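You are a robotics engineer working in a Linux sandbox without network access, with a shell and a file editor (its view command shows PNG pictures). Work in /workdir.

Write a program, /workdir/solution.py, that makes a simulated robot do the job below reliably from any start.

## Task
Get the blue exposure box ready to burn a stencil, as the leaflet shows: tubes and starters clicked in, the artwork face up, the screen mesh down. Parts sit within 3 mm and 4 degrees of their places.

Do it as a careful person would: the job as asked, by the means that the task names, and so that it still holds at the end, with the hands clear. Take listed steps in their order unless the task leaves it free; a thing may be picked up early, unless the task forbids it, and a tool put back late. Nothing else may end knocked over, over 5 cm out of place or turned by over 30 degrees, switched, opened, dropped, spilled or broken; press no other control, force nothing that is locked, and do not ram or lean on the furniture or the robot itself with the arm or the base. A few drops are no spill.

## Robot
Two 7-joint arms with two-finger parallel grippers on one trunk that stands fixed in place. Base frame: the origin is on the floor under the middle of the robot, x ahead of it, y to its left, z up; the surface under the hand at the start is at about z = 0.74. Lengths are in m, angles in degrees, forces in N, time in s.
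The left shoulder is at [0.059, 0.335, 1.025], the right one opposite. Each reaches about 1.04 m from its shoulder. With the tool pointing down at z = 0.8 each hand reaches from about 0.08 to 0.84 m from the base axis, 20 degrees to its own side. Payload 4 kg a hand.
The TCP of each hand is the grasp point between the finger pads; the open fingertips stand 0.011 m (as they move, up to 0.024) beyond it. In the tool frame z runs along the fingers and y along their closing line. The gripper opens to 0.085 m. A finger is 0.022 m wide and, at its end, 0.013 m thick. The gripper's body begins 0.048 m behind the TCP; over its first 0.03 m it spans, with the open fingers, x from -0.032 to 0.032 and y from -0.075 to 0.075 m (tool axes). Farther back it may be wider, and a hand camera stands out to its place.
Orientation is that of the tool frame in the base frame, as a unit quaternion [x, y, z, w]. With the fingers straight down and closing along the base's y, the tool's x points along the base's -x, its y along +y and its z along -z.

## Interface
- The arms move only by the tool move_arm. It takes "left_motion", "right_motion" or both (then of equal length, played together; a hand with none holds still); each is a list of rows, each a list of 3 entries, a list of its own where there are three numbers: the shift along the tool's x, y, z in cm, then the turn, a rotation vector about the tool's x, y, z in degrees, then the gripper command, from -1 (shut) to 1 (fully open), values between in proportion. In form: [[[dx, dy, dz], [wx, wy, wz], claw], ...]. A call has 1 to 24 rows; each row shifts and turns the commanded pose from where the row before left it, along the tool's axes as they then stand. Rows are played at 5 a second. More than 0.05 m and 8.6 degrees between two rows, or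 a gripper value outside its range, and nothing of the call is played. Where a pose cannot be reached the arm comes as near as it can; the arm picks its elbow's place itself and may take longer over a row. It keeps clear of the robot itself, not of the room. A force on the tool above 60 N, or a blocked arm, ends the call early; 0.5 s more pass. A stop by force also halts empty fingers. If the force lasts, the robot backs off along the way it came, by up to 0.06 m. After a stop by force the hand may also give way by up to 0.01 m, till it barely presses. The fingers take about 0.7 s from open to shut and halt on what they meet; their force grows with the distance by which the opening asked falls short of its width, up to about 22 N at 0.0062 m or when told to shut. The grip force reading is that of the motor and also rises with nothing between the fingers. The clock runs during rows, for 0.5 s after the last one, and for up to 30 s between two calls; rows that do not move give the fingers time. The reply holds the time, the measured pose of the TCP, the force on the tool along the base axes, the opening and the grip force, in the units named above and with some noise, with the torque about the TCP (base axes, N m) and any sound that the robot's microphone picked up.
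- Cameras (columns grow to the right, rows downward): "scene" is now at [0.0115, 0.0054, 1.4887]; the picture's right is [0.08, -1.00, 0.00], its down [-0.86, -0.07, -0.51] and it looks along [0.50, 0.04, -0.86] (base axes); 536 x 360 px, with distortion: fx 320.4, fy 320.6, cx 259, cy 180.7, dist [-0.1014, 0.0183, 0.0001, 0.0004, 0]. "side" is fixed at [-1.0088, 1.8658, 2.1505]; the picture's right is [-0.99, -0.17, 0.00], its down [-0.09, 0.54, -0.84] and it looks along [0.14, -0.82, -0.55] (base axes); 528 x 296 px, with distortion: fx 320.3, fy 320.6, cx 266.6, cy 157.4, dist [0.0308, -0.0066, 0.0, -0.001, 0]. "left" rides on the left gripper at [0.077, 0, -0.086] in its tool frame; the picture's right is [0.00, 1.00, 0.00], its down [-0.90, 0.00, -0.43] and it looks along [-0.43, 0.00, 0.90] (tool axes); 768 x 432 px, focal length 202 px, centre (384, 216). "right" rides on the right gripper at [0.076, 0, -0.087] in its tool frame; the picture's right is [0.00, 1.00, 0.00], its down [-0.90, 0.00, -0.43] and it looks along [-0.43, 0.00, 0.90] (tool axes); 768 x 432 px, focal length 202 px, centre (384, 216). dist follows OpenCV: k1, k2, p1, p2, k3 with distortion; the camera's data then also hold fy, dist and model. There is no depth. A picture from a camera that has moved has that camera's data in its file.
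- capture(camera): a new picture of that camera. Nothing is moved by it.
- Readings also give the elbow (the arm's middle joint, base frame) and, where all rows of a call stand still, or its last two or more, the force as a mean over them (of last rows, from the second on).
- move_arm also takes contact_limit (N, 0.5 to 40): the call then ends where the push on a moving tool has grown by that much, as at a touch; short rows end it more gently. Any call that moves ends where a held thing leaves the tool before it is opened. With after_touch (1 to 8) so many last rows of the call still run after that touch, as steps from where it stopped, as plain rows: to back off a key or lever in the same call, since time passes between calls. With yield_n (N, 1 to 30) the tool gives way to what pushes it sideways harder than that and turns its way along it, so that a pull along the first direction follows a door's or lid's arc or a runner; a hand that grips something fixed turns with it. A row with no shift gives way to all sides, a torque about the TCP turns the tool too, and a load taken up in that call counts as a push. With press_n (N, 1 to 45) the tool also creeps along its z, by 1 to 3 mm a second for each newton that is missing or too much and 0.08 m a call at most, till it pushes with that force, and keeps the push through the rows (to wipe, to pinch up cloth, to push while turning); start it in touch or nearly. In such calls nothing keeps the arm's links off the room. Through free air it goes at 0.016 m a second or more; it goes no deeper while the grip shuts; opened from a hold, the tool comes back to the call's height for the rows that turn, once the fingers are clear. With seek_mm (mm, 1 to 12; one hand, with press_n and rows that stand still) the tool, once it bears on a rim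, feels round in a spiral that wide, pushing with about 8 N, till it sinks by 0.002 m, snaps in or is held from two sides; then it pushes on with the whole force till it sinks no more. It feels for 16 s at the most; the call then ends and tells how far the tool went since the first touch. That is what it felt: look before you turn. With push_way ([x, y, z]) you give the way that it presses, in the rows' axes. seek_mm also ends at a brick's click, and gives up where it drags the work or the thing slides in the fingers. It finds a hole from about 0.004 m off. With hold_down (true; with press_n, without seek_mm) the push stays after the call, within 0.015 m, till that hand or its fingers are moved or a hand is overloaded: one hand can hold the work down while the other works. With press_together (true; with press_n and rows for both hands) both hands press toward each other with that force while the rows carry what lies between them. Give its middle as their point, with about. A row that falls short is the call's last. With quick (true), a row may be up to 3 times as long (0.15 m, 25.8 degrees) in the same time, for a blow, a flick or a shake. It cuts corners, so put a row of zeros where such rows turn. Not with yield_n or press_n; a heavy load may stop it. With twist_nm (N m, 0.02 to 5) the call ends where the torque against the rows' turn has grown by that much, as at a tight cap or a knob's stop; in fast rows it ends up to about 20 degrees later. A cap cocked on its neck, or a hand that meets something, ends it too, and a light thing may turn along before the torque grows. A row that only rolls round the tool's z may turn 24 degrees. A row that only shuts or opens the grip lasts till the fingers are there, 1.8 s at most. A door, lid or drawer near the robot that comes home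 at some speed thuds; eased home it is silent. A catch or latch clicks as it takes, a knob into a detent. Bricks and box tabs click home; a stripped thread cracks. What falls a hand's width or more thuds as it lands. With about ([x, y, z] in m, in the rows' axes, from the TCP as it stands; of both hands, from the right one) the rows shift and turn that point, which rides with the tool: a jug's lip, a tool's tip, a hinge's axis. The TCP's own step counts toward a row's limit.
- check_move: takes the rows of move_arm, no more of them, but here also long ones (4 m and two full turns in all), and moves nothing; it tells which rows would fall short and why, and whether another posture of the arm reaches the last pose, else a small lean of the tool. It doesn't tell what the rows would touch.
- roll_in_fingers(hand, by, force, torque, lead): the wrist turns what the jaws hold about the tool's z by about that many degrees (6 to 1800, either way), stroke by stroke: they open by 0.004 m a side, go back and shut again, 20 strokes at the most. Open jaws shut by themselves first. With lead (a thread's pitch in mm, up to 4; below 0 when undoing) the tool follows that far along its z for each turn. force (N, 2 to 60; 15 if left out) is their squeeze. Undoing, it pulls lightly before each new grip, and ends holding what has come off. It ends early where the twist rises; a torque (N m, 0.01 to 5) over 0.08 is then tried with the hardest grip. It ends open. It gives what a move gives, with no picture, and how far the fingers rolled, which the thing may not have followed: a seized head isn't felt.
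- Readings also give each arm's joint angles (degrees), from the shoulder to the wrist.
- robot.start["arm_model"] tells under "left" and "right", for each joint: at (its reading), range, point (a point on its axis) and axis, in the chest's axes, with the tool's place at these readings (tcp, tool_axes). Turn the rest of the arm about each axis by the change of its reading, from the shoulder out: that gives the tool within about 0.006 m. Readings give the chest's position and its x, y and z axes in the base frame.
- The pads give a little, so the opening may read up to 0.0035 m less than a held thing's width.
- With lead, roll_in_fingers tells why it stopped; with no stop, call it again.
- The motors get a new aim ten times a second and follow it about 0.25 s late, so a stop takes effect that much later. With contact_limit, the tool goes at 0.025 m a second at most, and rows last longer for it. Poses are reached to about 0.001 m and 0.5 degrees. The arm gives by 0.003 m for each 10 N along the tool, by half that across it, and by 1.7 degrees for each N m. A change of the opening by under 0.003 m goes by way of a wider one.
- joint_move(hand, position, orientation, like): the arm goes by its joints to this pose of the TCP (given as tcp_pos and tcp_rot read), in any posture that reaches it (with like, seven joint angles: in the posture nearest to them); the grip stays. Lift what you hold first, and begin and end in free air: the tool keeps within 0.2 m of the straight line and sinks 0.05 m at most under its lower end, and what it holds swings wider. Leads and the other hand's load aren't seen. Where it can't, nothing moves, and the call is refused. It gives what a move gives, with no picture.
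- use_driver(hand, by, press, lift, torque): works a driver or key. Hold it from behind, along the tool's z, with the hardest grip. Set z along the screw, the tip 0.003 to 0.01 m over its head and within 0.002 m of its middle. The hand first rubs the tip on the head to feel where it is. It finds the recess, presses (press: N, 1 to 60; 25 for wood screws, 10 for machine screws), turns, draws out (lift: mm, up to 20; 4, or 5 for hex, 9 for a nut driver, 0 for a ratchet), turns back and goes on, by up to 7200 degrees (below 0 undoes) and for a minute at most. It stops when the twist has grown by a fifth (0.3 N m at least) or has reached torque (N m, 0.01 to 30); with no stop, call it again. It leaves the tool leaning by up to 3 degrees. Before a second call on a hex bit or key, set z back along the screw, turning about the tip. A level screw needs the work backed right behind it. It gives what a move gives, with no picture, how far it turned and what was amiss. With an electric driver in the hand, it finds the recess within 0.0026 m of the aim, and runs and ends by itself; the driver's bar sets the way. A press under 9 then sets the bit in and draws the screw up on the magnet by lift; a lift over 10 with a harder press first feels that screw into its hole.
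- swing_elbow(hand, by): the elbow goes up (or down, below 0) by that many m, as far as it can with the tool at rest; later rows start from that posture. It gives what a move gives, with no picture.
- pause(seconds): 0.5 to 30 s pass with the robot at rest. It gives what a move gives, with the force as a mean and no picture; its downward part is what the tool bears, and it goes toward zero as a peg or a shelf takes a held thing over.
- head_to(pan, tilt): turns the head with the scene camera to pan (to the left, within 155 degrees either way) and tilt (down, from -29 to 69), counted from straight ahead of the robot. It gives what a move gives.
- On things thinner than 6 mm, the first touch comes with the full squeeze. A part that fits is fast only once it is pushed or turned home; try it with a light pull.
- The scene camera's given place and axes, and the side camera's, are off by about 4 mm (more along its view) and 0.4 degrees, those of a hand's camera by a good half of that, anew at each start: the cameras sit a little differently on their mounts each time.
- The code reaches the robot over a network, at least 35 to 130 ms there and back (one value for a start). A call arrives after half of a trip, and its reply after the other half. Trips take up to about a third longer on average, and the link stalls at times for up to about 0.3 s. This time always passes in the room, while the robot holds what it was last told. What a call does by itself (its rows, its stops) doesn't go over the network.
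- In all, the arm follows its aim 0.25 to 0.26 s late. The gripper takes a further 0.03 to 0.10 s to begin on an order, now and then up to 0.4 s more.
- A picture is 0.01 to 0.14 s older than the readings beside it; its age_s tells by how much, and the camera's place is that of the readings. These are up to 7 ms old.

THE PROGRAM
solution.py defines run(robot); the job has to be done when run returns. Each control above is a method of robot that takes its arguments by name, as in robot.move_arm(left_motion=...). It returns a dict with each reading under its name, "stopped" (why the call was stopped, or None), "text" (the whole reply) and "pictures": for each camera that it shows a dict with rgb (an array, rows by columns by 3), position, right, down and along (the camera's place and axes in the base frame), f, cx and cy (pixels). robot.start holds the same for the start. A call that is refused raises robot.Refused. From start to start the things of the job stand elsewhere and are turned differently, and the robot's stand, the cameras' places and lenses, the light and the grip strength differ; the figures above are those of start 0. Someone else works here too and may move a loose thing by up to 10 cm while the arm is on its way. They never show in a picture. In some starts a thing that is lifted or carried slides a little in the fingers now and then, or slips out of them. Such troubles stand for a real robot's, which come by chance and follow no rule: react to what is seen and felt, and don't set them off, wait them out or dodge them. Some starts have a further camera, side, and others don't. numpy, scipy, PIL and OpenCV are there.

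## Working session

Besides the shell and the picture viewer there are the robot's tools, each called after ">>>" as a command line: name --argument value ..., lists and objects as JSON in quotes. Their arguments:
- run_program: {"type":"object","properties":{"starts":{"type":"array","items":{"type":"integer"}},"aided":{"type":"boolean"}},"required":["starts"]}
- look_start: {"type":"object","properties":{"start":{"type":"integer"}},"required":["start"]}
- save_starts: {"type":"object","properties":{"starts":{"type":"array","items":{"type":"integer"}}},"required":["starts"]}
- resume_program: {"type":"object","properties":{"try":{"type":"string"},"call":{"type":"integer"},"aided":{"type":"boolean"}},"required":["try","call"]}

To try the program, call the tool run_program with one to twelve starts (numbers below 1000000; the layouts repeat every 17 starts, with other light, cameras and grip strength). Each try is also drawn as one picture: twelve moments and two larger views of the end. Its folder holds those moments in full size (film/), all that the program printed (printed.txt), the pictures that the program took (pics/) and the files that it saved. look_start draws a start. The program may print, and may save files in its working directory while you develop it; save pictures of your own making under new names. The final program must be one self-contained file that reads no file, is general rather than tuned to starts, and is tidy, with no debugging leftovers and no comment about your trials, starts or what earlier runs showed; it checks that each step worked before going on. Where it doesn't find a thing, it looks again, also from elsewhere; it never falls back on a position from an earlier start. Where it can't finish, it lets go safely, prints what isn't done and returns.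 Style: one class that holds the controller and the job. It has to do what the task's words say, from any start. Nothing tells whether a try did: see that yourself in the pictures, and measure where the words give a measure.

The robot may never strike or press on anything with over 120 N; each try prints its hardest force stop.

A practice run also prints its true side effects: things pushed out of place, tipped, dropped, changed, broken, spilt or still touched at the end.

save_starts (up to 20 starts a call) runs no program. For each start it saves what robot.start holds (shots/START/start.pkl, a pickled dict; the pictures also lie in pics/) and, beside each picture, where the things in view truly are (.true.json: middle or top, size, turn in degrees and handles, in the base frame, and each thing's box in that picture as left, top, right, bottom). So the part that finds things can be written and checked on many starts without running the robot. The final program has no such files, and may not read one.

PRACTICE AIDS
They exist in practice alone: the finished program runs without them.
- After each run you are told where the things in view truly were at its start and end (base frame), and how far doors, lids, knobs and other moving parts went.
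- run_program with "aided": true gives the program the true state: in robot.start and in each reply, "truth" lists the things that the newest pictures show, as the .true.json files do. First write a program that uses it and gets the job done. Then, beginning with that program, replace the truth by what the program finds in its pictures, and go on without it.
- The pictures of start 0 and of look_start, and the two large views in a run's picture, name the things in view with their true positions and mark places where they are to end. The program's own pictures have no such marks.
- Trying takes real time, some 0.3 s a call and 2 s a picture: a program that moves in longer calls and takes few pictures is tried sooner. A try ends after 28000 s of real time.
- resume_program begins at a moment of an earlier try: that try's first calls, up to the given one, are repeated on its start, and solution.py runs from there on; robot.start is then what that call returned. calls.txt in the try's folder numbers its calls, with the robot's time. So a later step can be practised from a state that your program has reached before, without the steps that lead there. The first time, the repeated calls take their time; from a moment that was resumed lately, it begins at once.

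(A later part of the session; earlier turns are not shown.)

View /workdir/runs/019_start61/film.png

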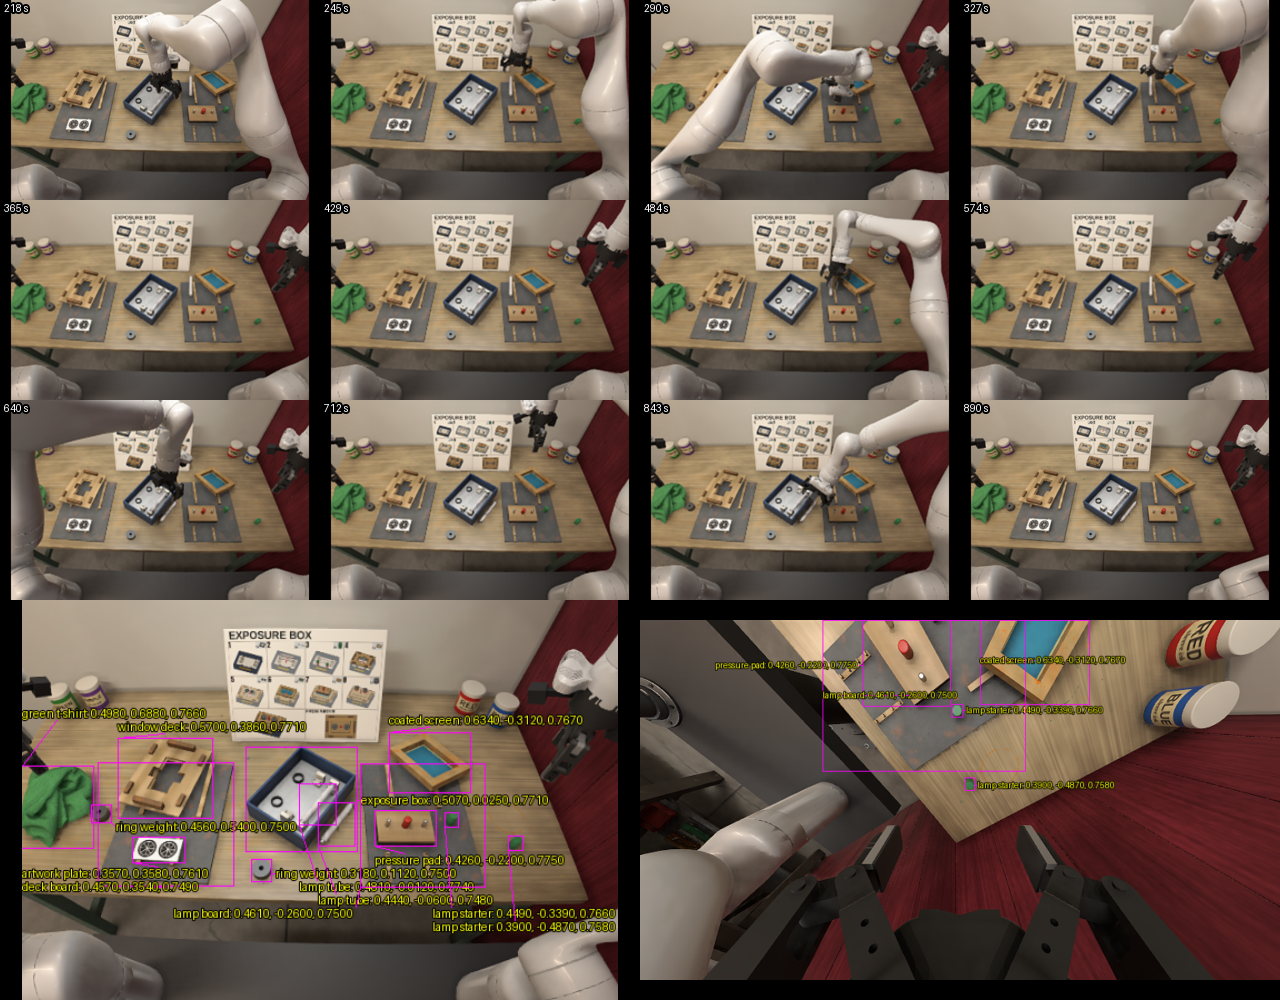

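```bash
cd /workdir && wc -l src/*.py && cat build.py devtail.py ed.py
```

```text
  255 src/a_shapes.py
  426 src/b_vision.py
  171 src/c_hand.py
  658 src/d_job.py
 1510 total
import glob,sys
S=''.join(open(f).read() for f in sorted(glob.glob('/workdir/src/*.py')))
if sys.argv[1]=='final': S=''.join(l for l in S.splitlines(True) if '#DEV' not in l)
else: S+=open('/workdir/devtail.py').read()+''.join(open(f).read() for f in sys.argv[2:])
open('/workdir/solution.py','w').write(S); compile(S,'solution.py','exec'); print(len(S.splitlines()),'lines')


# ---- DEV
import pickle, time, traceback
np.set_printoptions(precision=2, suppress=True, linewidth=200)
_F = open('log.txt', 'w'); _T0 = time.time(); _S = SimpleNamespace(n=0, calls=0, truth={}, pic=None, clock=0)
def log(*a): print('%3d' % _S.calls, *a, file=_F, flush=True)
def S6(s): return '[%.1f %.1f %.1f|%.1f %.1f %.1f]' % (*np.degrees(s[:3]), *(s[3:] * 1000))
NAMES = {'box': 'exposure box', 'deck': 'window deck', 'artwork': 'artwork plate', 'screen': 'coated screen', 'pad': 'pressure pad', 'tube': 'lamp tube', 'starter': 'lamp starter', 'weight': 'ring weight'}
MID = {'box': 31, 'deck': 15.5, 'artwork': 3, 'screen': 10, 'pad': 27.5, 'tube': 0, 'starter': 0, 'weight': 0}
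def ERR(shape, T, tool=None):
    ts = _S.truth.get(NAMES[shape.name])
    if not ts: return ''
    c = carry(T, [[0, 0, MID[shape.name] * MM]])[0]
    t = min(ts, key=lambda t: np.linalg.norm(c - t['centre']))
    if tool is not None: return 'true-prior(%.1f %.1f %.1f) tilt %s' % (*(tool[:3, :3].T @ (t['centre'] - c) * 1000), t.get('tilt'))
    return 'e(%.1f %.1f %.1f)' % tuple((c - t['centre']) * 1000)
def keep(job, view):
    ok, png = cv2.imencode('.png', _S.pic['rgb'])
    pickle.dump(dict(pic={**_S.pic, 'rgb': png}, hand=job.hand, read={k: v for k, v in job.reading.items() if k not in ('pictures', 'truth')}, truth=_S.last_truth,
                     mount=job.mounts.get(job.hand), parts=[(p.shape.name, p.T) for p in job.stack + job.loose], nstack=len(job.stack),
                     held=job.held and (job.held.part.shape.name, job.held.T, job.held.prior)), open('v%03d.pk' % _S.calls, 'wb'))
def dump(job):
    pickle.dump(dict(hand=job.hand, mounts=job.mounts, stack=[(p.shape.name, p.T) for p in job.stack], loose=[(p.shape.name, p.T) for p in job.loose], clutter=job.clutter, clock=_S.clock), open('s%03d.pk' % _S.calls, 'wb'))
class Proxy:
    def __init__(s, r): s.r = r; s.start = r.start; s.Refused = r.Refused
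    def __getattr__(s, name):
        def call(**k):
            _S.calls += 1
            r = getattr(s.r, name)(**k)
            if name == 'capture':
                _S.pic = r['pictures'][k['camera']]; _S.last_truth = r.get('truth')
                for t in r.get('truth') or []:
                    if 'size' in t:
                        old = [o for o in _S.truth.get(t['name'], []) if np.linalg.norm(np.subtract(o['centre'], t['centre'])) > 0.015]
                        _S.truth[t['name']] = (old + [t])[-8:]
            else:
                _S.clock = r.get('clock')
                notes = [l[:110] for l in r['text'].split('\n') if any(w in l for w in ('heard', 'reach', 'leant', 'stopped', 'went'))]
                if notes and name != 'swing_elbow':
                    h = 'left' if 'left_motion' in k else 'right'
                    log('    >', {a: b for a, b in k.items() if 'motion' not in a and a != 'push_way'}, ' / '.join(notes), 'F', r[h + '_contact_force'], *(['J', np.round(r[h + '_joint angles']).astype(int)] if 'reach' in r['text'] or 'leant' in r['text'] else []))
            return r
        return call
def run(robot):
    job = ExposureBoxJob(Proxy(robot))
    try: DEVMAIN(job)
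    except Exception: log(traceback.format_exc()); print('CRASH')
    log('END real %.0f s, sim %s' % (time.time() - _T0, _S.clock))
def DEVMAIN(job): job.run()
def sub(f,a,b,n=1):
    s=open(f).read(); assert s.count(a)==n,(f,a,s.count(a)); open(f,'w').write(s.replace(a,b))
A,B,C,D=['/workdir/src/'+x for x in ('a_shapes.py','b_vision.py','c_hand.py','d_job.py')]
```

```bash
cd /workdir && cat src/c_hand.py
```

```text
# ---------------------------------------------------------------- the hand and the arm

def tip(gap):
    """How far (mm) the fingertips stand beyond the grasp point at an opening (mm)."""
    return 10.8 + 57.5 * (np.sqrt(1 - ((gap / 2 - 5.7) / 57.5) ** 2) - 0.768)


def hand_bodies(gap):
    """Convex bodies (corner points, tool frame) of the fingers, their links and the palm."""
    g, t = gap / 2, tip(gap)
    sides = [(11, [(g, t), (g + 8, t), (g + 13, t - 12), (g + 21, t - 38), (g, t - 38)]),
             (14, [(g + 2, t - 38), (g + 14, t - 20), (g + 26, t - 30), (g + 32, t - 46), (g + 32, t - 58), (g + 2, t - 52)]),
             (19.5, [(g + 1, t - 44), (g + 8, t - 37), (g + 15, t - 44), (21, -80), (6, -80)]),
             (14, [(56, -44), (66, -34), (75, -42), (69, -95), (54, -95)])]
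    bodies = [[(x, s * y, z) for y, z in profile for x in (-half, half)] for half, profile in sides for s in (1, -1)]
    bodies.append([(s * x, y, z) for x, z in ((18, -60), (32, -72), (38, -95)) for y in (-38, 38) for s in (1, -1)])
    return [np.array(body) * MM for body in bodies]


def skin(corners, step):
    """Points on the edges and across the faces of a convex body."""
    pairs = {pair for face in ConvexHull(corners).simplices for pair in combinations(sorted(face), 2)}
    return np.vstack([np.linspace(a, b, int(np.linalg.norm(b - a) / step) + 2) for a, b in corners[sorted(pairs), :]])


@lru_cache
def hand_points(gap):
    """Points on the whole hand, with its camera and wrist (tool frame)."""
    camera = np.array(list(product((30, 100), (-24, 24), (-125, -64)))) * MM
    wrist = np.array([point for z in (-95, -170, -260) for point in ring(48, z, 8)]) * MM
    points = np.vstack([skin(body, 7 * MM) for body in hand_bodies(gap)] + [skin(camera, 20 * MM), wrist])
    return points[np.unique(np.round(points / (4 * MM)), axis=0, return_index=True)[1]]


def upright(place, yaw, lean=(0, 0)):
    """The tool pointing down at a place, turned about the vertical and then leant."""
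    return pose(place, yaw * UP) @ pose(turn=(*lean, 0)) @ DOWN


def yaw_and_lean(T):
    quaternion = Rotation.from_matrix((T @ DOWN)[:3, :3]).as_quat()
    yaw = np.degrees(2 * np.arctan2(quaternion[2], quaternion[3]))
    return yaw, np.degrees(step_between(spin(yaw), T @ DOWN)[:2])


def shoulder(hand):
    return np.array([0.059, 0.335 * SIDE[hand], 1.025])


def easy_yaw(hand, place):
    """The tool's yaw at a place with the last joint in the middle of its range."""
    return heading(place - shoulder(hand)) + 180


def roll(hand, T):
    return wrap(yaw_and_lean(T)[0] - easy_yaw(hand, T[:3, 3]))


def stretch(hand, T):
    """The distance from the shoulder to the wrist."""
    return np.linalg.norm(T[:3, 3] - WRIST * T[:3, 2] - shoulder(hand))


def across(hand, T):
    """How far the hand or its wrist is on the other arm's side."""
    return max(-SIDE[hand] * (T[1, 3] - back * T[1, 2]) for back in (0, WRIST))


def within_reach(hand, T):
    """T leant about the grasp point as far as the arm needs to get there."""
    axis = unit(np.cross(T[:3, 3] - shoulder(hand), UP))
    for degrees in range(45):
        leant = pose(T[:3, 3], axis * degrees) @ pose(-T[:3, 3]) @ T
        if stretch(hand, leant) < LONGEST - 5 * MM:
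            break
    return leant


def strain(hand, T):
    """The cost of a tool pose for the arm; infinite where it can't be taken."""
    far, near = stretch(hand, raised(T, 0.03)), stretch(hand, T)
    turn, tilt = abs(roll(hand, T)), angle(T[:3, 2], -UP)
    if far > LONGEST or near < SHORTEST or turn > 160 or tilt > 62 or across(hand, T) > 0.22:
        return np.inf
    excess = np.array([(far - LONGEST + 0.035) / 0.02, (SHORTEST + 0.06 - near) / 0.03,
                       (turn - 100) / 30, tilt / 20, across(hand, T) / 0.1])
    return (np.maximum(excess, 0) ** 2).sum()


def leg(start, goal, length=0.035, degrees=8.0):
    """Poses in small steps on the straight way from start to goal."""
    step = step_between(start, goal)
    count = int(max(np.linalg.norm(step[3:]) / length, np.degrees(np.linalg.norm(step[:3])) / degrees)) + 1
    return list(nudged(start, np.outer(np.arange(1, count + 1) / count, step)))


# ---------------------------------------------------------------- heights of what stands on the table

def cells(points):
    """Row and column of points in a height map."""
    index = ((points[..., :2] - MAP_CORNER) / MAP_CELL).astype(int)
    return tuple(np.moveaxis(np.clip(index, 0, np.array(MAP_SIZE) - 1), -1, 0))


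def widened(heights, margin):
    size = 2 * round(margin / MAP_CELL) + 1
    return cv2.dilate(heights, cv2.getStructuringElement(cv2.MORPH_ELLIPSE, (size, size)))


def heights_of(things):
    """A height map in which each thing fills its outline up to its top."""
    heights = np.zeros(MAP_SIZE, np.float32)
    for points in sorted((carry(T, shape.points) for shape, T in things), key=lambda p: p[:, 2].max()):
        cv2.fillConvexPoly(heights, cv2.convexHull(np.int32(cells(points)[::-1]).T), float(points[:, 2].max()))
    return heights


def clutter(cloud, things):
    """A height map of what a cloud of points shows besides the known things; beside the table all counts as wall."""
    cloud = cloud[(cloud[:, 0] > 0.24) & (cloud[:, 2] < TABLE + 0.27)]
    _, which, counts = np.unique(np.round(cloud / 0.01), axis=0, return_inverse=True, return_counts=True)
    cloud = cloud[counts[which.ravel()] >= 8]
    heights = np.zeros(MAP_SIZE, np.float32)
    np.maximum.at(heights, cells(cloud), cloud[:, 2])
    on_known, near_known = (widened(heights_of(things), margin) > 0 for margin in (0.01, 0.03))
    heights[on_known | (heights < TABLE + np.where(near_known, 0.05, 0.028))] = 0
    labels = cv2.connectedComponents(np.uint8(widened(heights, MAP_CELL) > 0))[1]
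    heights[np.bincount(labels.ravel(), heights.ravel() > 0)[labels] < 40] = 0
    right, left = np.percentile(cells(cloud[np.abs(cloud[:, 2] - TABLE) < 0.01])[1], (0.05, 99.95)).astype(int)
    heights[:, :right] = heights[:, left + 1:] = CEILING + 0.3
    return heights


# ---------------------------------------------------------------- grips and seats (mm)

def grips(width, opening, release, spots, pitches, yaws=(0, 180), frame=np.eye(4)):
    """Ways to hold a part, each with the tool's pose in the part's frame, the fingers' gaps and a cost.

    spots: (x, y, z, how far the fingertips reach below that point, cost).
    """
    ways = []
    for (x, y, z, low, cost), yaw, pitch in product(spots, yaws, pitches):
        bite = (low - 11 * abs(np.sin(np.radians(pitch)))) / np.cos(np.radians(pitch))
        T = frame @ spot(x, y, z, yaw * UP) @ DOWN @ spot(turn=(0, pitch, 0)) @ spot(z=bite - tip(width))
        ways.append(SimpleNamespace(T=T, width=width, opening=opening, release=release,
                                    cost=cost + (pitch / 20) ** 2))
    return ways


def seat(shape, base, T, entry, clicks=False):
    """A part's place on its base; entry is the height over it at which the part meets its guides."""
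    return SimpleNamespace(shape=shape, base=base, T=T, entry=entry * MM, clicks=clicks)


PITCHES = (0, -12, 12, -24, 24)
STEEP_PITCHES = (0, -15, 15, -30, 30, -45, 45)
GRIPS = {
    "tube": grips(15.5, 36, 26, [(x, 0, 0, 6, (x / 18) ** 2) for x in (0, -12, 12, -24, 24, -34, 34)],
                  PITCHES, [0], pose(turn=(0, -90, 0))),
    "starter": grips(21, 42, 31, [(0, 0, 4, 8, 0), (0, 0, 10, 7, 1)], STEEP_PITCHES, [0]),
    "deck": grips(39, 58, 50, [(0, y, 9.5, 7.5, 0) for y in (-65.5, 65.5)], PITCHES),
    "artwork": grips(56, 74, 63, [(0, 0, 3, 9, 0), (0, 0, 3, 2.3, 8)], (0, -10, 10, -20, 20)),
    "screen": grips(22, 42, 32, [(x, y, 10, 6, (x / 15) ** 2) for x, y in product((0, -15, 15), (-54, 54))], PITCHES),
    "pad": grips(17.2, 40, 30, [(0, 0, 40, 10, 0)], PITCHES, range(0, 360, 20)),
    "weight": grips(42, 62, 52, [(0, 0, 0, 7, 0), (0, 0, 4, 6, 2)], STEEP_PITCHES, [0]),
}
SEATS = [*(seat(TUBE, BOX, spot(0, y, 34, (0, 90, 0)), 18, clicks=True) for y in TUBE_ROWS),
         *(seat(STARTER, BOX, spot(x, y, 33.3), 7.5, clicks=True) for x, y in SOCKETS),
         seat(DECK, BOX, spot(z=55), 7), seat(ARTWORK, DECK, spot(z=6.8), 6.5), seat(SCREEN, DECK, spot(z=13), 18),
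         seat(PAD, SCREEN, spot(z=1.5), 18.5), *(seat(WEIGHT, PAD, spot(x, 0, 33), 25.5) for x in PEGS)]
```

```bash
cd /workdir && sed -n 1,330p src/d_job.py
```

```text
# ---------------------------------------------------------------- the controller and the job

TRIES = 10
TRIES = 5  #DEV
LAYERS = (DECK, SCREEN, PAD)
LOOSE_SHAPES = (*LAYERS, ARTWORK, TUBE, WEIGHT, STARTER)
# the least score at which a fit counts as the part
TRUST = {"box": 0.4, "tube": 0.34, "starter": 0.5, "deck": 0.42, "artwork": 0.48, "screen": 0.48, "pad": 0.48,
         "weight": 0.55}


def misplacement(shape, T, goal):
    """By how many mm and degrees a part at T is off the goal, in the nearest of its like poses."""
    if shape.round:
        degrees = min(angle(T[:3, 2], way * goal[:3, 2]) for way in (1, -1))
    else:
        degrees = min(np.degrees(np.linalg.norm(step_between(T @ twin, goal)[:3])) for twin in shape.twins)
    return np.linalg.norm(T[:3, 3] - goal[:3, 3]) / MM, degrees


def among(thing, things):
    return any(thing is other for other in things)


def shift(parts, leader, T):
    """Moves parts as one, so that the leader comes to T."""
    change = T @ inv(leader.T)
    for part in parts:
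        part.T = change @ part.T


class Setback(Exception):
    """A step didn't work; the job goes on after a new look for the part at fault, or at the whole table."""

    def __init__(self, message, part=None):
        super().__init__(message)
        self.part = part


class ExposureBoxJob:
    """Works with one hand at a time while the other waits at its side."""

    def __init__(self, robot):
        self.robot = robot
        self.reading = robot.start
        self.hand = None
        self.gap = OPEN
        self.mounts = {}
        self.stack = []
        self.loose = []
        self.ghosts = []
        self.held = None
        self.clutter = np.zeros(MAP_SIZE, np.float32)
        self.clicked = False
        self.surveys = 0
        self.tried = Counter()

    # ------------------------------------------------------------ moving

    def tool(self):
        turn = Rotation.from_quat(self.reading[self.hand + "_tcp_rot"]).as_rotvec(degrees=True)
        return pose(self.reading[self.hand + "_tcp_pos"], turn)

    def opening(self):
        return self.reading[self.hand + "_finger_gap"] / MM

    def move(self, poses, rest=1, **options):
        """Plays the poses and some rows at rest; tells whether it was stopped on the way."""
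        steps = [step_between(a, b) for a, b in zip([self.tool(), *poses], poses)] + [np.zeros(6)] * rest
        rows = [[(step[3:] * 100).tolist(), np.degrees(step[:3]).tolist(), 2 * self.gap / OPEN - 1] for step in steps]
        for i in range(0, len(rows), 24):
            self.reading = self.robot.move_arm(**{self.hand + "_motion": rows[i:i + 24]}, **options)
            for line in self.reading["text"].splitlines():
                for sound in re.findall(r"\b(snap|pop)\b", line) if "heard" in line else ():
                    self.clicked = sound == "snap"
            if self.held:
                self.held.part.T = self.tool() @ self.held.T
                if self.opening() < self.held.grip.width - 6 or "left the tool" in str(self.reading["stopped"]):
                    part, self.held = self.held.part, None
                    log('LOST at', self.tool()[:3, 3].round(3), 'gap %.1f' % self.opening())  #DEV
                    raise Setback(f"the {part.shape.name} slipped out of the fingers", part)
            if self.reading["stopped"]:
                return True
        return False

    def fingers(self, gap):
        self.gap = gap
        self.move([], rest=3)

    def align(self, goal, tries=4):
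        """Brings the tool to a nearby pose as exactly as the arm allows."""
        for _ in range(tries):
            step = step_between(self.tool(), goal)
            if np.linalg.norm(step[3:]) < 0.45 * MM and np.degrees(np.linalg.norm(step[:3])) < 0.25:
                return
            self.move(leg(self.tool(), goal))

    def feel(self, goal, slow=0.012, limit=4):
        """Goes straight to the goal, slowly at the end; tells whether a touch stopped it."""
        start = self.tool()
        share = max(0.0, 1 - slow / (np.linalg.norm(goal[:3, 3] - start[:3, 3]) + 1e-9))
        near = nudged(start, share * step_between(start, goal))
        return self.move(leg(start, near, 5 * MM, 2) + leg(near, goal, 2 * MM, 1), contact_limit=limit)

    def others(self, *skipped):
        """Shapes and poses of the known parts, without the one in the hand and the skipped ones."""
        skipped += (self.held.part,) if self.held else ()
        return [(part.shape, part.T) for part in self.stack + self.loose if not among(part, skipped)]

    def headroom(self):
        """A function that tells by how much a tool pose must rise to keep the hand and its load over all things."""
        terrain = widened(np.maximum(self.clutter, heights_of(self.others())), 0.015).clip(TABLE + 0.02)
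        body = hand_points(self.held.grip.width if self.held else OPEN)
        if self.held:
            body = np.vstack([body, carry(self.held.T, self.held.part.shape.points)])

        def lack(T):
            points = carry(T, body)
            return max(0.0, (terrain[cells(points)] + 0.022 - points[..., 2]).max())

        return lack

    def over(self, T, height=0.0):
        """A pose at least so high over T that is within reach and clear of all things."""
        lack = self.headroom()
        for _ in range(2):
            height += lack(within_reach(self.hand, raised(T, height)))
        return within_reach(self.hand, raised(T, min(height, CEILING - T[2, 3])))

    def route(self, start, goal, bulge, lack):
        """The cost and the poses of a way from over the start to over the goal, in a bow toward the robot.

        It stays short of the last joint's stop; a load is kept low, and rises only where it must.
        """
        joint = -SIDE[self.hand] * self.reading[self.hand + "_joint angles"][6]
        rolls = joint + wrap(roll(self.hand, start) - joint), roll(self.hand, goal)
        a, b = (np.r_[T[:2, 3], turn, yaw_and_lean(T)[1]] for T, turn in zip((start, goal), rolls))
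        way = np.linalg.norm((b - a)[:2]) + np.pi * bulge
        shares = np.linspace(0, 1, int(max(way / 0.024, (abs(b - a)[2:].sum() + 150 * way) / 8)) + 2)
        steps = a + np.outer(shares, b - a)
        places = np.c_[steps[:, 0] - bulge * np.sin(np.pi * shares), steps[:, 1], np.full(len(shares), TABLE)]
        places[[0, -1], 2] = start[2, 3], goal[2, 3]
        ramps = way * np.abs(shares[:, None] - shares) * bool(self.held)
        for _ in range(4):
            places[:, 2] = np.minimum((places[:, 2] - ramps).max(1), CEILING)
            poses = [within_reach(self.hand, upright(place, easy_yaw(self.hand, place) + step[2], step[3:]))
                     for place, step in zip(places, steps)]
            short = np.array([lack(T) for T in poses])
            if short.max() < 2 * MM:
                break
            places[:, 2] += short
        cramped = min(stretch(self.hand, T) for T in poses) < SHORTEST
        return places[:, 2].max() + 0.5 * bulge + 10 * short.max() + 0.1 * cramped, poses

    def travel(self, goal):
        """Goes up, across and down to a pose, as low as the things on the way allow."""
        start, lack = self.tool(), self.headroom()
        level = min((self.route(start, goal, bulge, lack) for bulge in (0.0, 0.06, 0.12)), key=first)[1]
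        corners = [start, *level, goal]
        legs = [leg(a, b) for a, b in zip(corners, corners[1:]) if np.abs(a - b).max() > 1e-4]
        stopped = self.move([T for poses in legs for T in poses + poses[-1:] * (len(poses) > 1)])
        if stopped or np.linalg.norm(self.tool()[:3, 3] - goal[:3, 3]) > 0.02:
            raise Setback(f"the {self.hand} arm didn't get where it was sent")

    def rest(self):
        """Sends the hand at work to its waiting place, and brings the elbow up there if it has strayed."""
        self.gap = OPEN
        place = np.array([0.4, 0.04 + 0.46 * SIDE[self.hand], CEILING])
        self.travel(upright(place, easy_yaw(self.hand, place) - 70 * SIDE[self.hand]))
        if np.abs(self.reading[self.hand + "_joint angles"][:3]).max() > 25:
            self.reading = self.robot.joint_move(
                hand=self.hand, position=self.reading[self.hand + "_tcp_pos"],
                orientation=self.reading[self.hand + "_tcp_rot"], like=[-7, 5, 0, 100, 0, 75, 70])
            log('joint_move', np.round(self.reading[self.hand + "_joint angles"]))  #DEV

    def use(self, hand):
        if hand != self.hand:
            self.rest()
            self.hand = hand

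    # ------------------------------------------------------------ looking

    def picture(self):
        """A view of the hand's camera; a held part is measured in it too."""
        tool = self.tool()
        view = make_view(self.robot.capture(camera=self.hand)["pictures"][self.hand], tool,
                         self.mounts.get(self.hand, np.zeros(6)),
                         [carry(tool, body) for body in hand_bodies(self.opening())])
        held = self.held
        if held:
            held.part.T, moved = in_fingers(held.part.shape, tool @ held.prior, view, self.others())
            held.T = inv(tool) @ held.part.T
            held.prior = held.T if moved else held.prior
            view.load = [(held.part.shape, held.part.T)]
        keep(self, view)  #DEV
        return view

    def picture_from(self, T):
        self.travel(T)
        return self.picture()

    def look(self, part):
        """Views from here and from beside here, two of which show much of the part."""
        here, lack, others = self.picture(), self.headroom(), self.others(part)

        def merit(T):
            view, shift = copy(here), T @ inv(here.tool)
            view.T, view.load = shift @ here.T, [(shape, shift @ load) for shape, load in here.load]
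            shown = len(visible(view, part.shape, part.T, others)[0])
            return shown / np.linalg.norm(view.T[:3, 3] - part.T[:3, 3])

        shifts = carry(spin(yaw_and_lean(here.tool)[0]),
                       list(product((-0.06, 0, 0.06), (-0.16, -0.1, -0.05, 0.05, 0.1, 0.16), (0, 0.04))))
        places = [within_reach(self.hand, pose(shift) @ here.tool) for shift in shifts]
        places = [T for T in places if not lack(T) and abs(roll(self.hand, T)) < 165
                  and stretch(self.hand, T) > SHORTEST and across(self.hand, T) < 0.24]
        places.sort(key=lambda T: -merit(T) / (1 + 2 * np.linalg.norm(T[:3, 3] - here.tool[:3, 3])))
        views = [here]
        if places:
            views.append(self.picture_from(places[0]))
            apart = [T for T in places if np.linalg.norm(T[:3, 3] - places[0][:3, 3]) > 0.07]
            if apart and merit(here.tool) < 0.5 * merit(places[0]):
                views.append(self.picture_from(apart[0]))
        return views

    def look_round(self, place, turns):
        """Views from all round a place on the table."""
        self.gap = OPEN
        outward = (place - shoulder(self.hand)) * (1, 1, 0)
        middle = np.r_[place[:2], TABLE + 0.21] - unit(outward) * max(0.0, np.linalg.norm(outward) - 0.62)
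        yaws = easy_yaw(self.hand, middle) - SIDE[self.hand] * np.array(turns)
        return [self.picture_from(self.over(upright(middle, yaw) @ spot(x=-30))) for yaw in yaws]

    def measured(self, part, views, sigma, lenience=0.0):
        """The pose of a part that should be near its known one."""
        others = self.others(part)
        found = measure(part.shape, part.T, views, others, sigma)
        if not among(part, self.stack):
            found = straightened(part.shape, found, views, others)
        log(' confirm', part.shape.name, '%.2f' % found.score, found.count, S6(step_between(part.T, found.T)), ERR(part.shape, found.T))  #DEV
        newest = fit(part.shape, found.T, views[-1:], others, spread(1, 1.5))
        if newest.count > 60 and newest.score < 0.7 * found.score: log('  NEWEST %.2f' % newest.score, newest.count)  #DEV
        if found.score < TRUST[part.shape.name] - lenience or (newest.count > 60 and newest.score < 0.4 * found.score):
            raise Setback(f"the {part.shape.name} isn't where it was", part)
        return found.T

    def locate_stack(self, views, reach):
        """Measures the stack, within reach mm, by its lowest layer in sight; then how each further one lies on it."""
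        lowest, *further = [i for i, part in enumerate(self.stack) if among(part.shape, LAYERS)] or [0]
        sigma = spread((FIXED, FIXED, reach / 2), reach)
        shift(self.stack, self.stack[lowest], self.measured(self.stack[lowest], views, sigma))
        sigma = spread((FIXED, FIXED, 1), (1.5, 1.5, FIXED))
        for i in further:
            shift(self.stack[i:], self.stack[i], self.measured(self.stack[i], views, sigma))

    def survey(self):
        """Finds the stack and the loose parts, along further lines over the table while any is missing."""
        views = []
        for round_, x in enumerate(np.roll(SURVEY_LINES, -self.surveys)):
            pairs = {hand: self.scan(hand, x) for hand in SIDE}
            views += [pair[0] for hand in SIDE for pair in pairs[hand]]
            self.find_stack(views)
            if not self.stack:
                continue
            known, self.loose = self.loose, []
            for hand in SIDE:
                if hand not in self.mounts:
                    self.map_clutter(pairs)
                    self.calibrate(hand, [view for pair in pairs[hand] for view in pair])
            for part in known:
                self.admit(part.shape, [measure(part.shape, part.T, views, self.others())], views)
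            table = plan_views(views, *WORK_AREA)
            for shape in filter(self.missing, LOOSE_SHAPES):
                self.find(shape, views, table, thorough=round_ > 0)
            self.map_clutter(pairs)
            if not any(map(self.missing, LOOSE_SHAPES)):
                break
        self.surveys += 1
        if not self.stack:
            raise Setback("the box wasn't found")

    def scan(self, hand, x):
        """Three pairs of views of the hand's half of the table."""
        self.use(hand)
        self.gap = OPEN
        places = [(x + ahead, 0.04 + SIDE[hand] * aside) for ahead, aside in ((-0.05, 0.46), (0.05, 0.26), (-0.05, 0.06))]
        return [[self.picture_from(within_reach(hand, upright((x + step, y, CEILING), 90 * SIDE[hand])))
                 for step in (-0.02, 0.02)] for x, y in places]

    def map_clutter(self, pairs):
        self.clutter = clutter(np.vstack([stereo(*pair) for hand in SIDE for pair in pairs[hand]]), self.others())

    def find_stack(self, views):
        """Looks for the box, or for the topmost large part on it."""
        large = [part for part in self.stack if among(part.shape, (BOX, *LAYERS))]
        shape, level = (large[-1].shape, large[-1].T[2, 3] - TABLE) if large else (BOX, 0.0)
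        rests = [raised(rest, level) for rest in shape.rests]
        found = max(search(shape, rests, views, plan_views(views, *WORK_AREA), [], 3), key=lambda f: f.score)
        log('stack', shape.name, '%.2f' % found.score, ERR(shape, found.T))  #DEV
        if found.score < TRUST[shape.name]:
            return
        if large:
            shift(self.stack, large[-1], min((levelled(found.T) @ twin for twin in shape.twins),
                                             key=lambda T: angle(T[:3, 0], large[-1].T[:3, 0])))
        else:
            self.stack = [SimpleNamespace(shape=BOX, T=levelled(found.T))]

    def calibrate(self, hand, views):
        """Finds how the camera sits on the hand, from views round the box, and corrects the given views."""
        self.use(hand)
        mount = calibrate(views[2:] + self.look_round(self.stack[0].T[:3, 3], (110, 35, -35, -110)), self.stack[0].T)
        log('mount', hand, None if mount is None else S6(mount))  #DEV
        if mount is None:
            raise Setback(f"the {hand} camera couldn't be matched to the box")
        self.mounts[hand] = mount
        for view in views:
            view.T = nudged(view.given, mount)

    def missing(self, shape):
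        """Whether a part of this shape is neither seated nor known to lie somewhere."""
        return sum(seat.shape is shape for seat in SEATS) > sum(part.shape is shape for part in self.stack + self.loose)

    def forget(self, part):
        self.loose = [other for other in self.loose if other is not part]

    def admit(self, shape, fits, views):
        """Takes the most trusted of these fits as loose parts, as long as such parts are missing."""
        for trust, found in sorted(((credit(shape, f, views, self.others()), f) for f in fits), key=lambda pair: -pair[0]):
```

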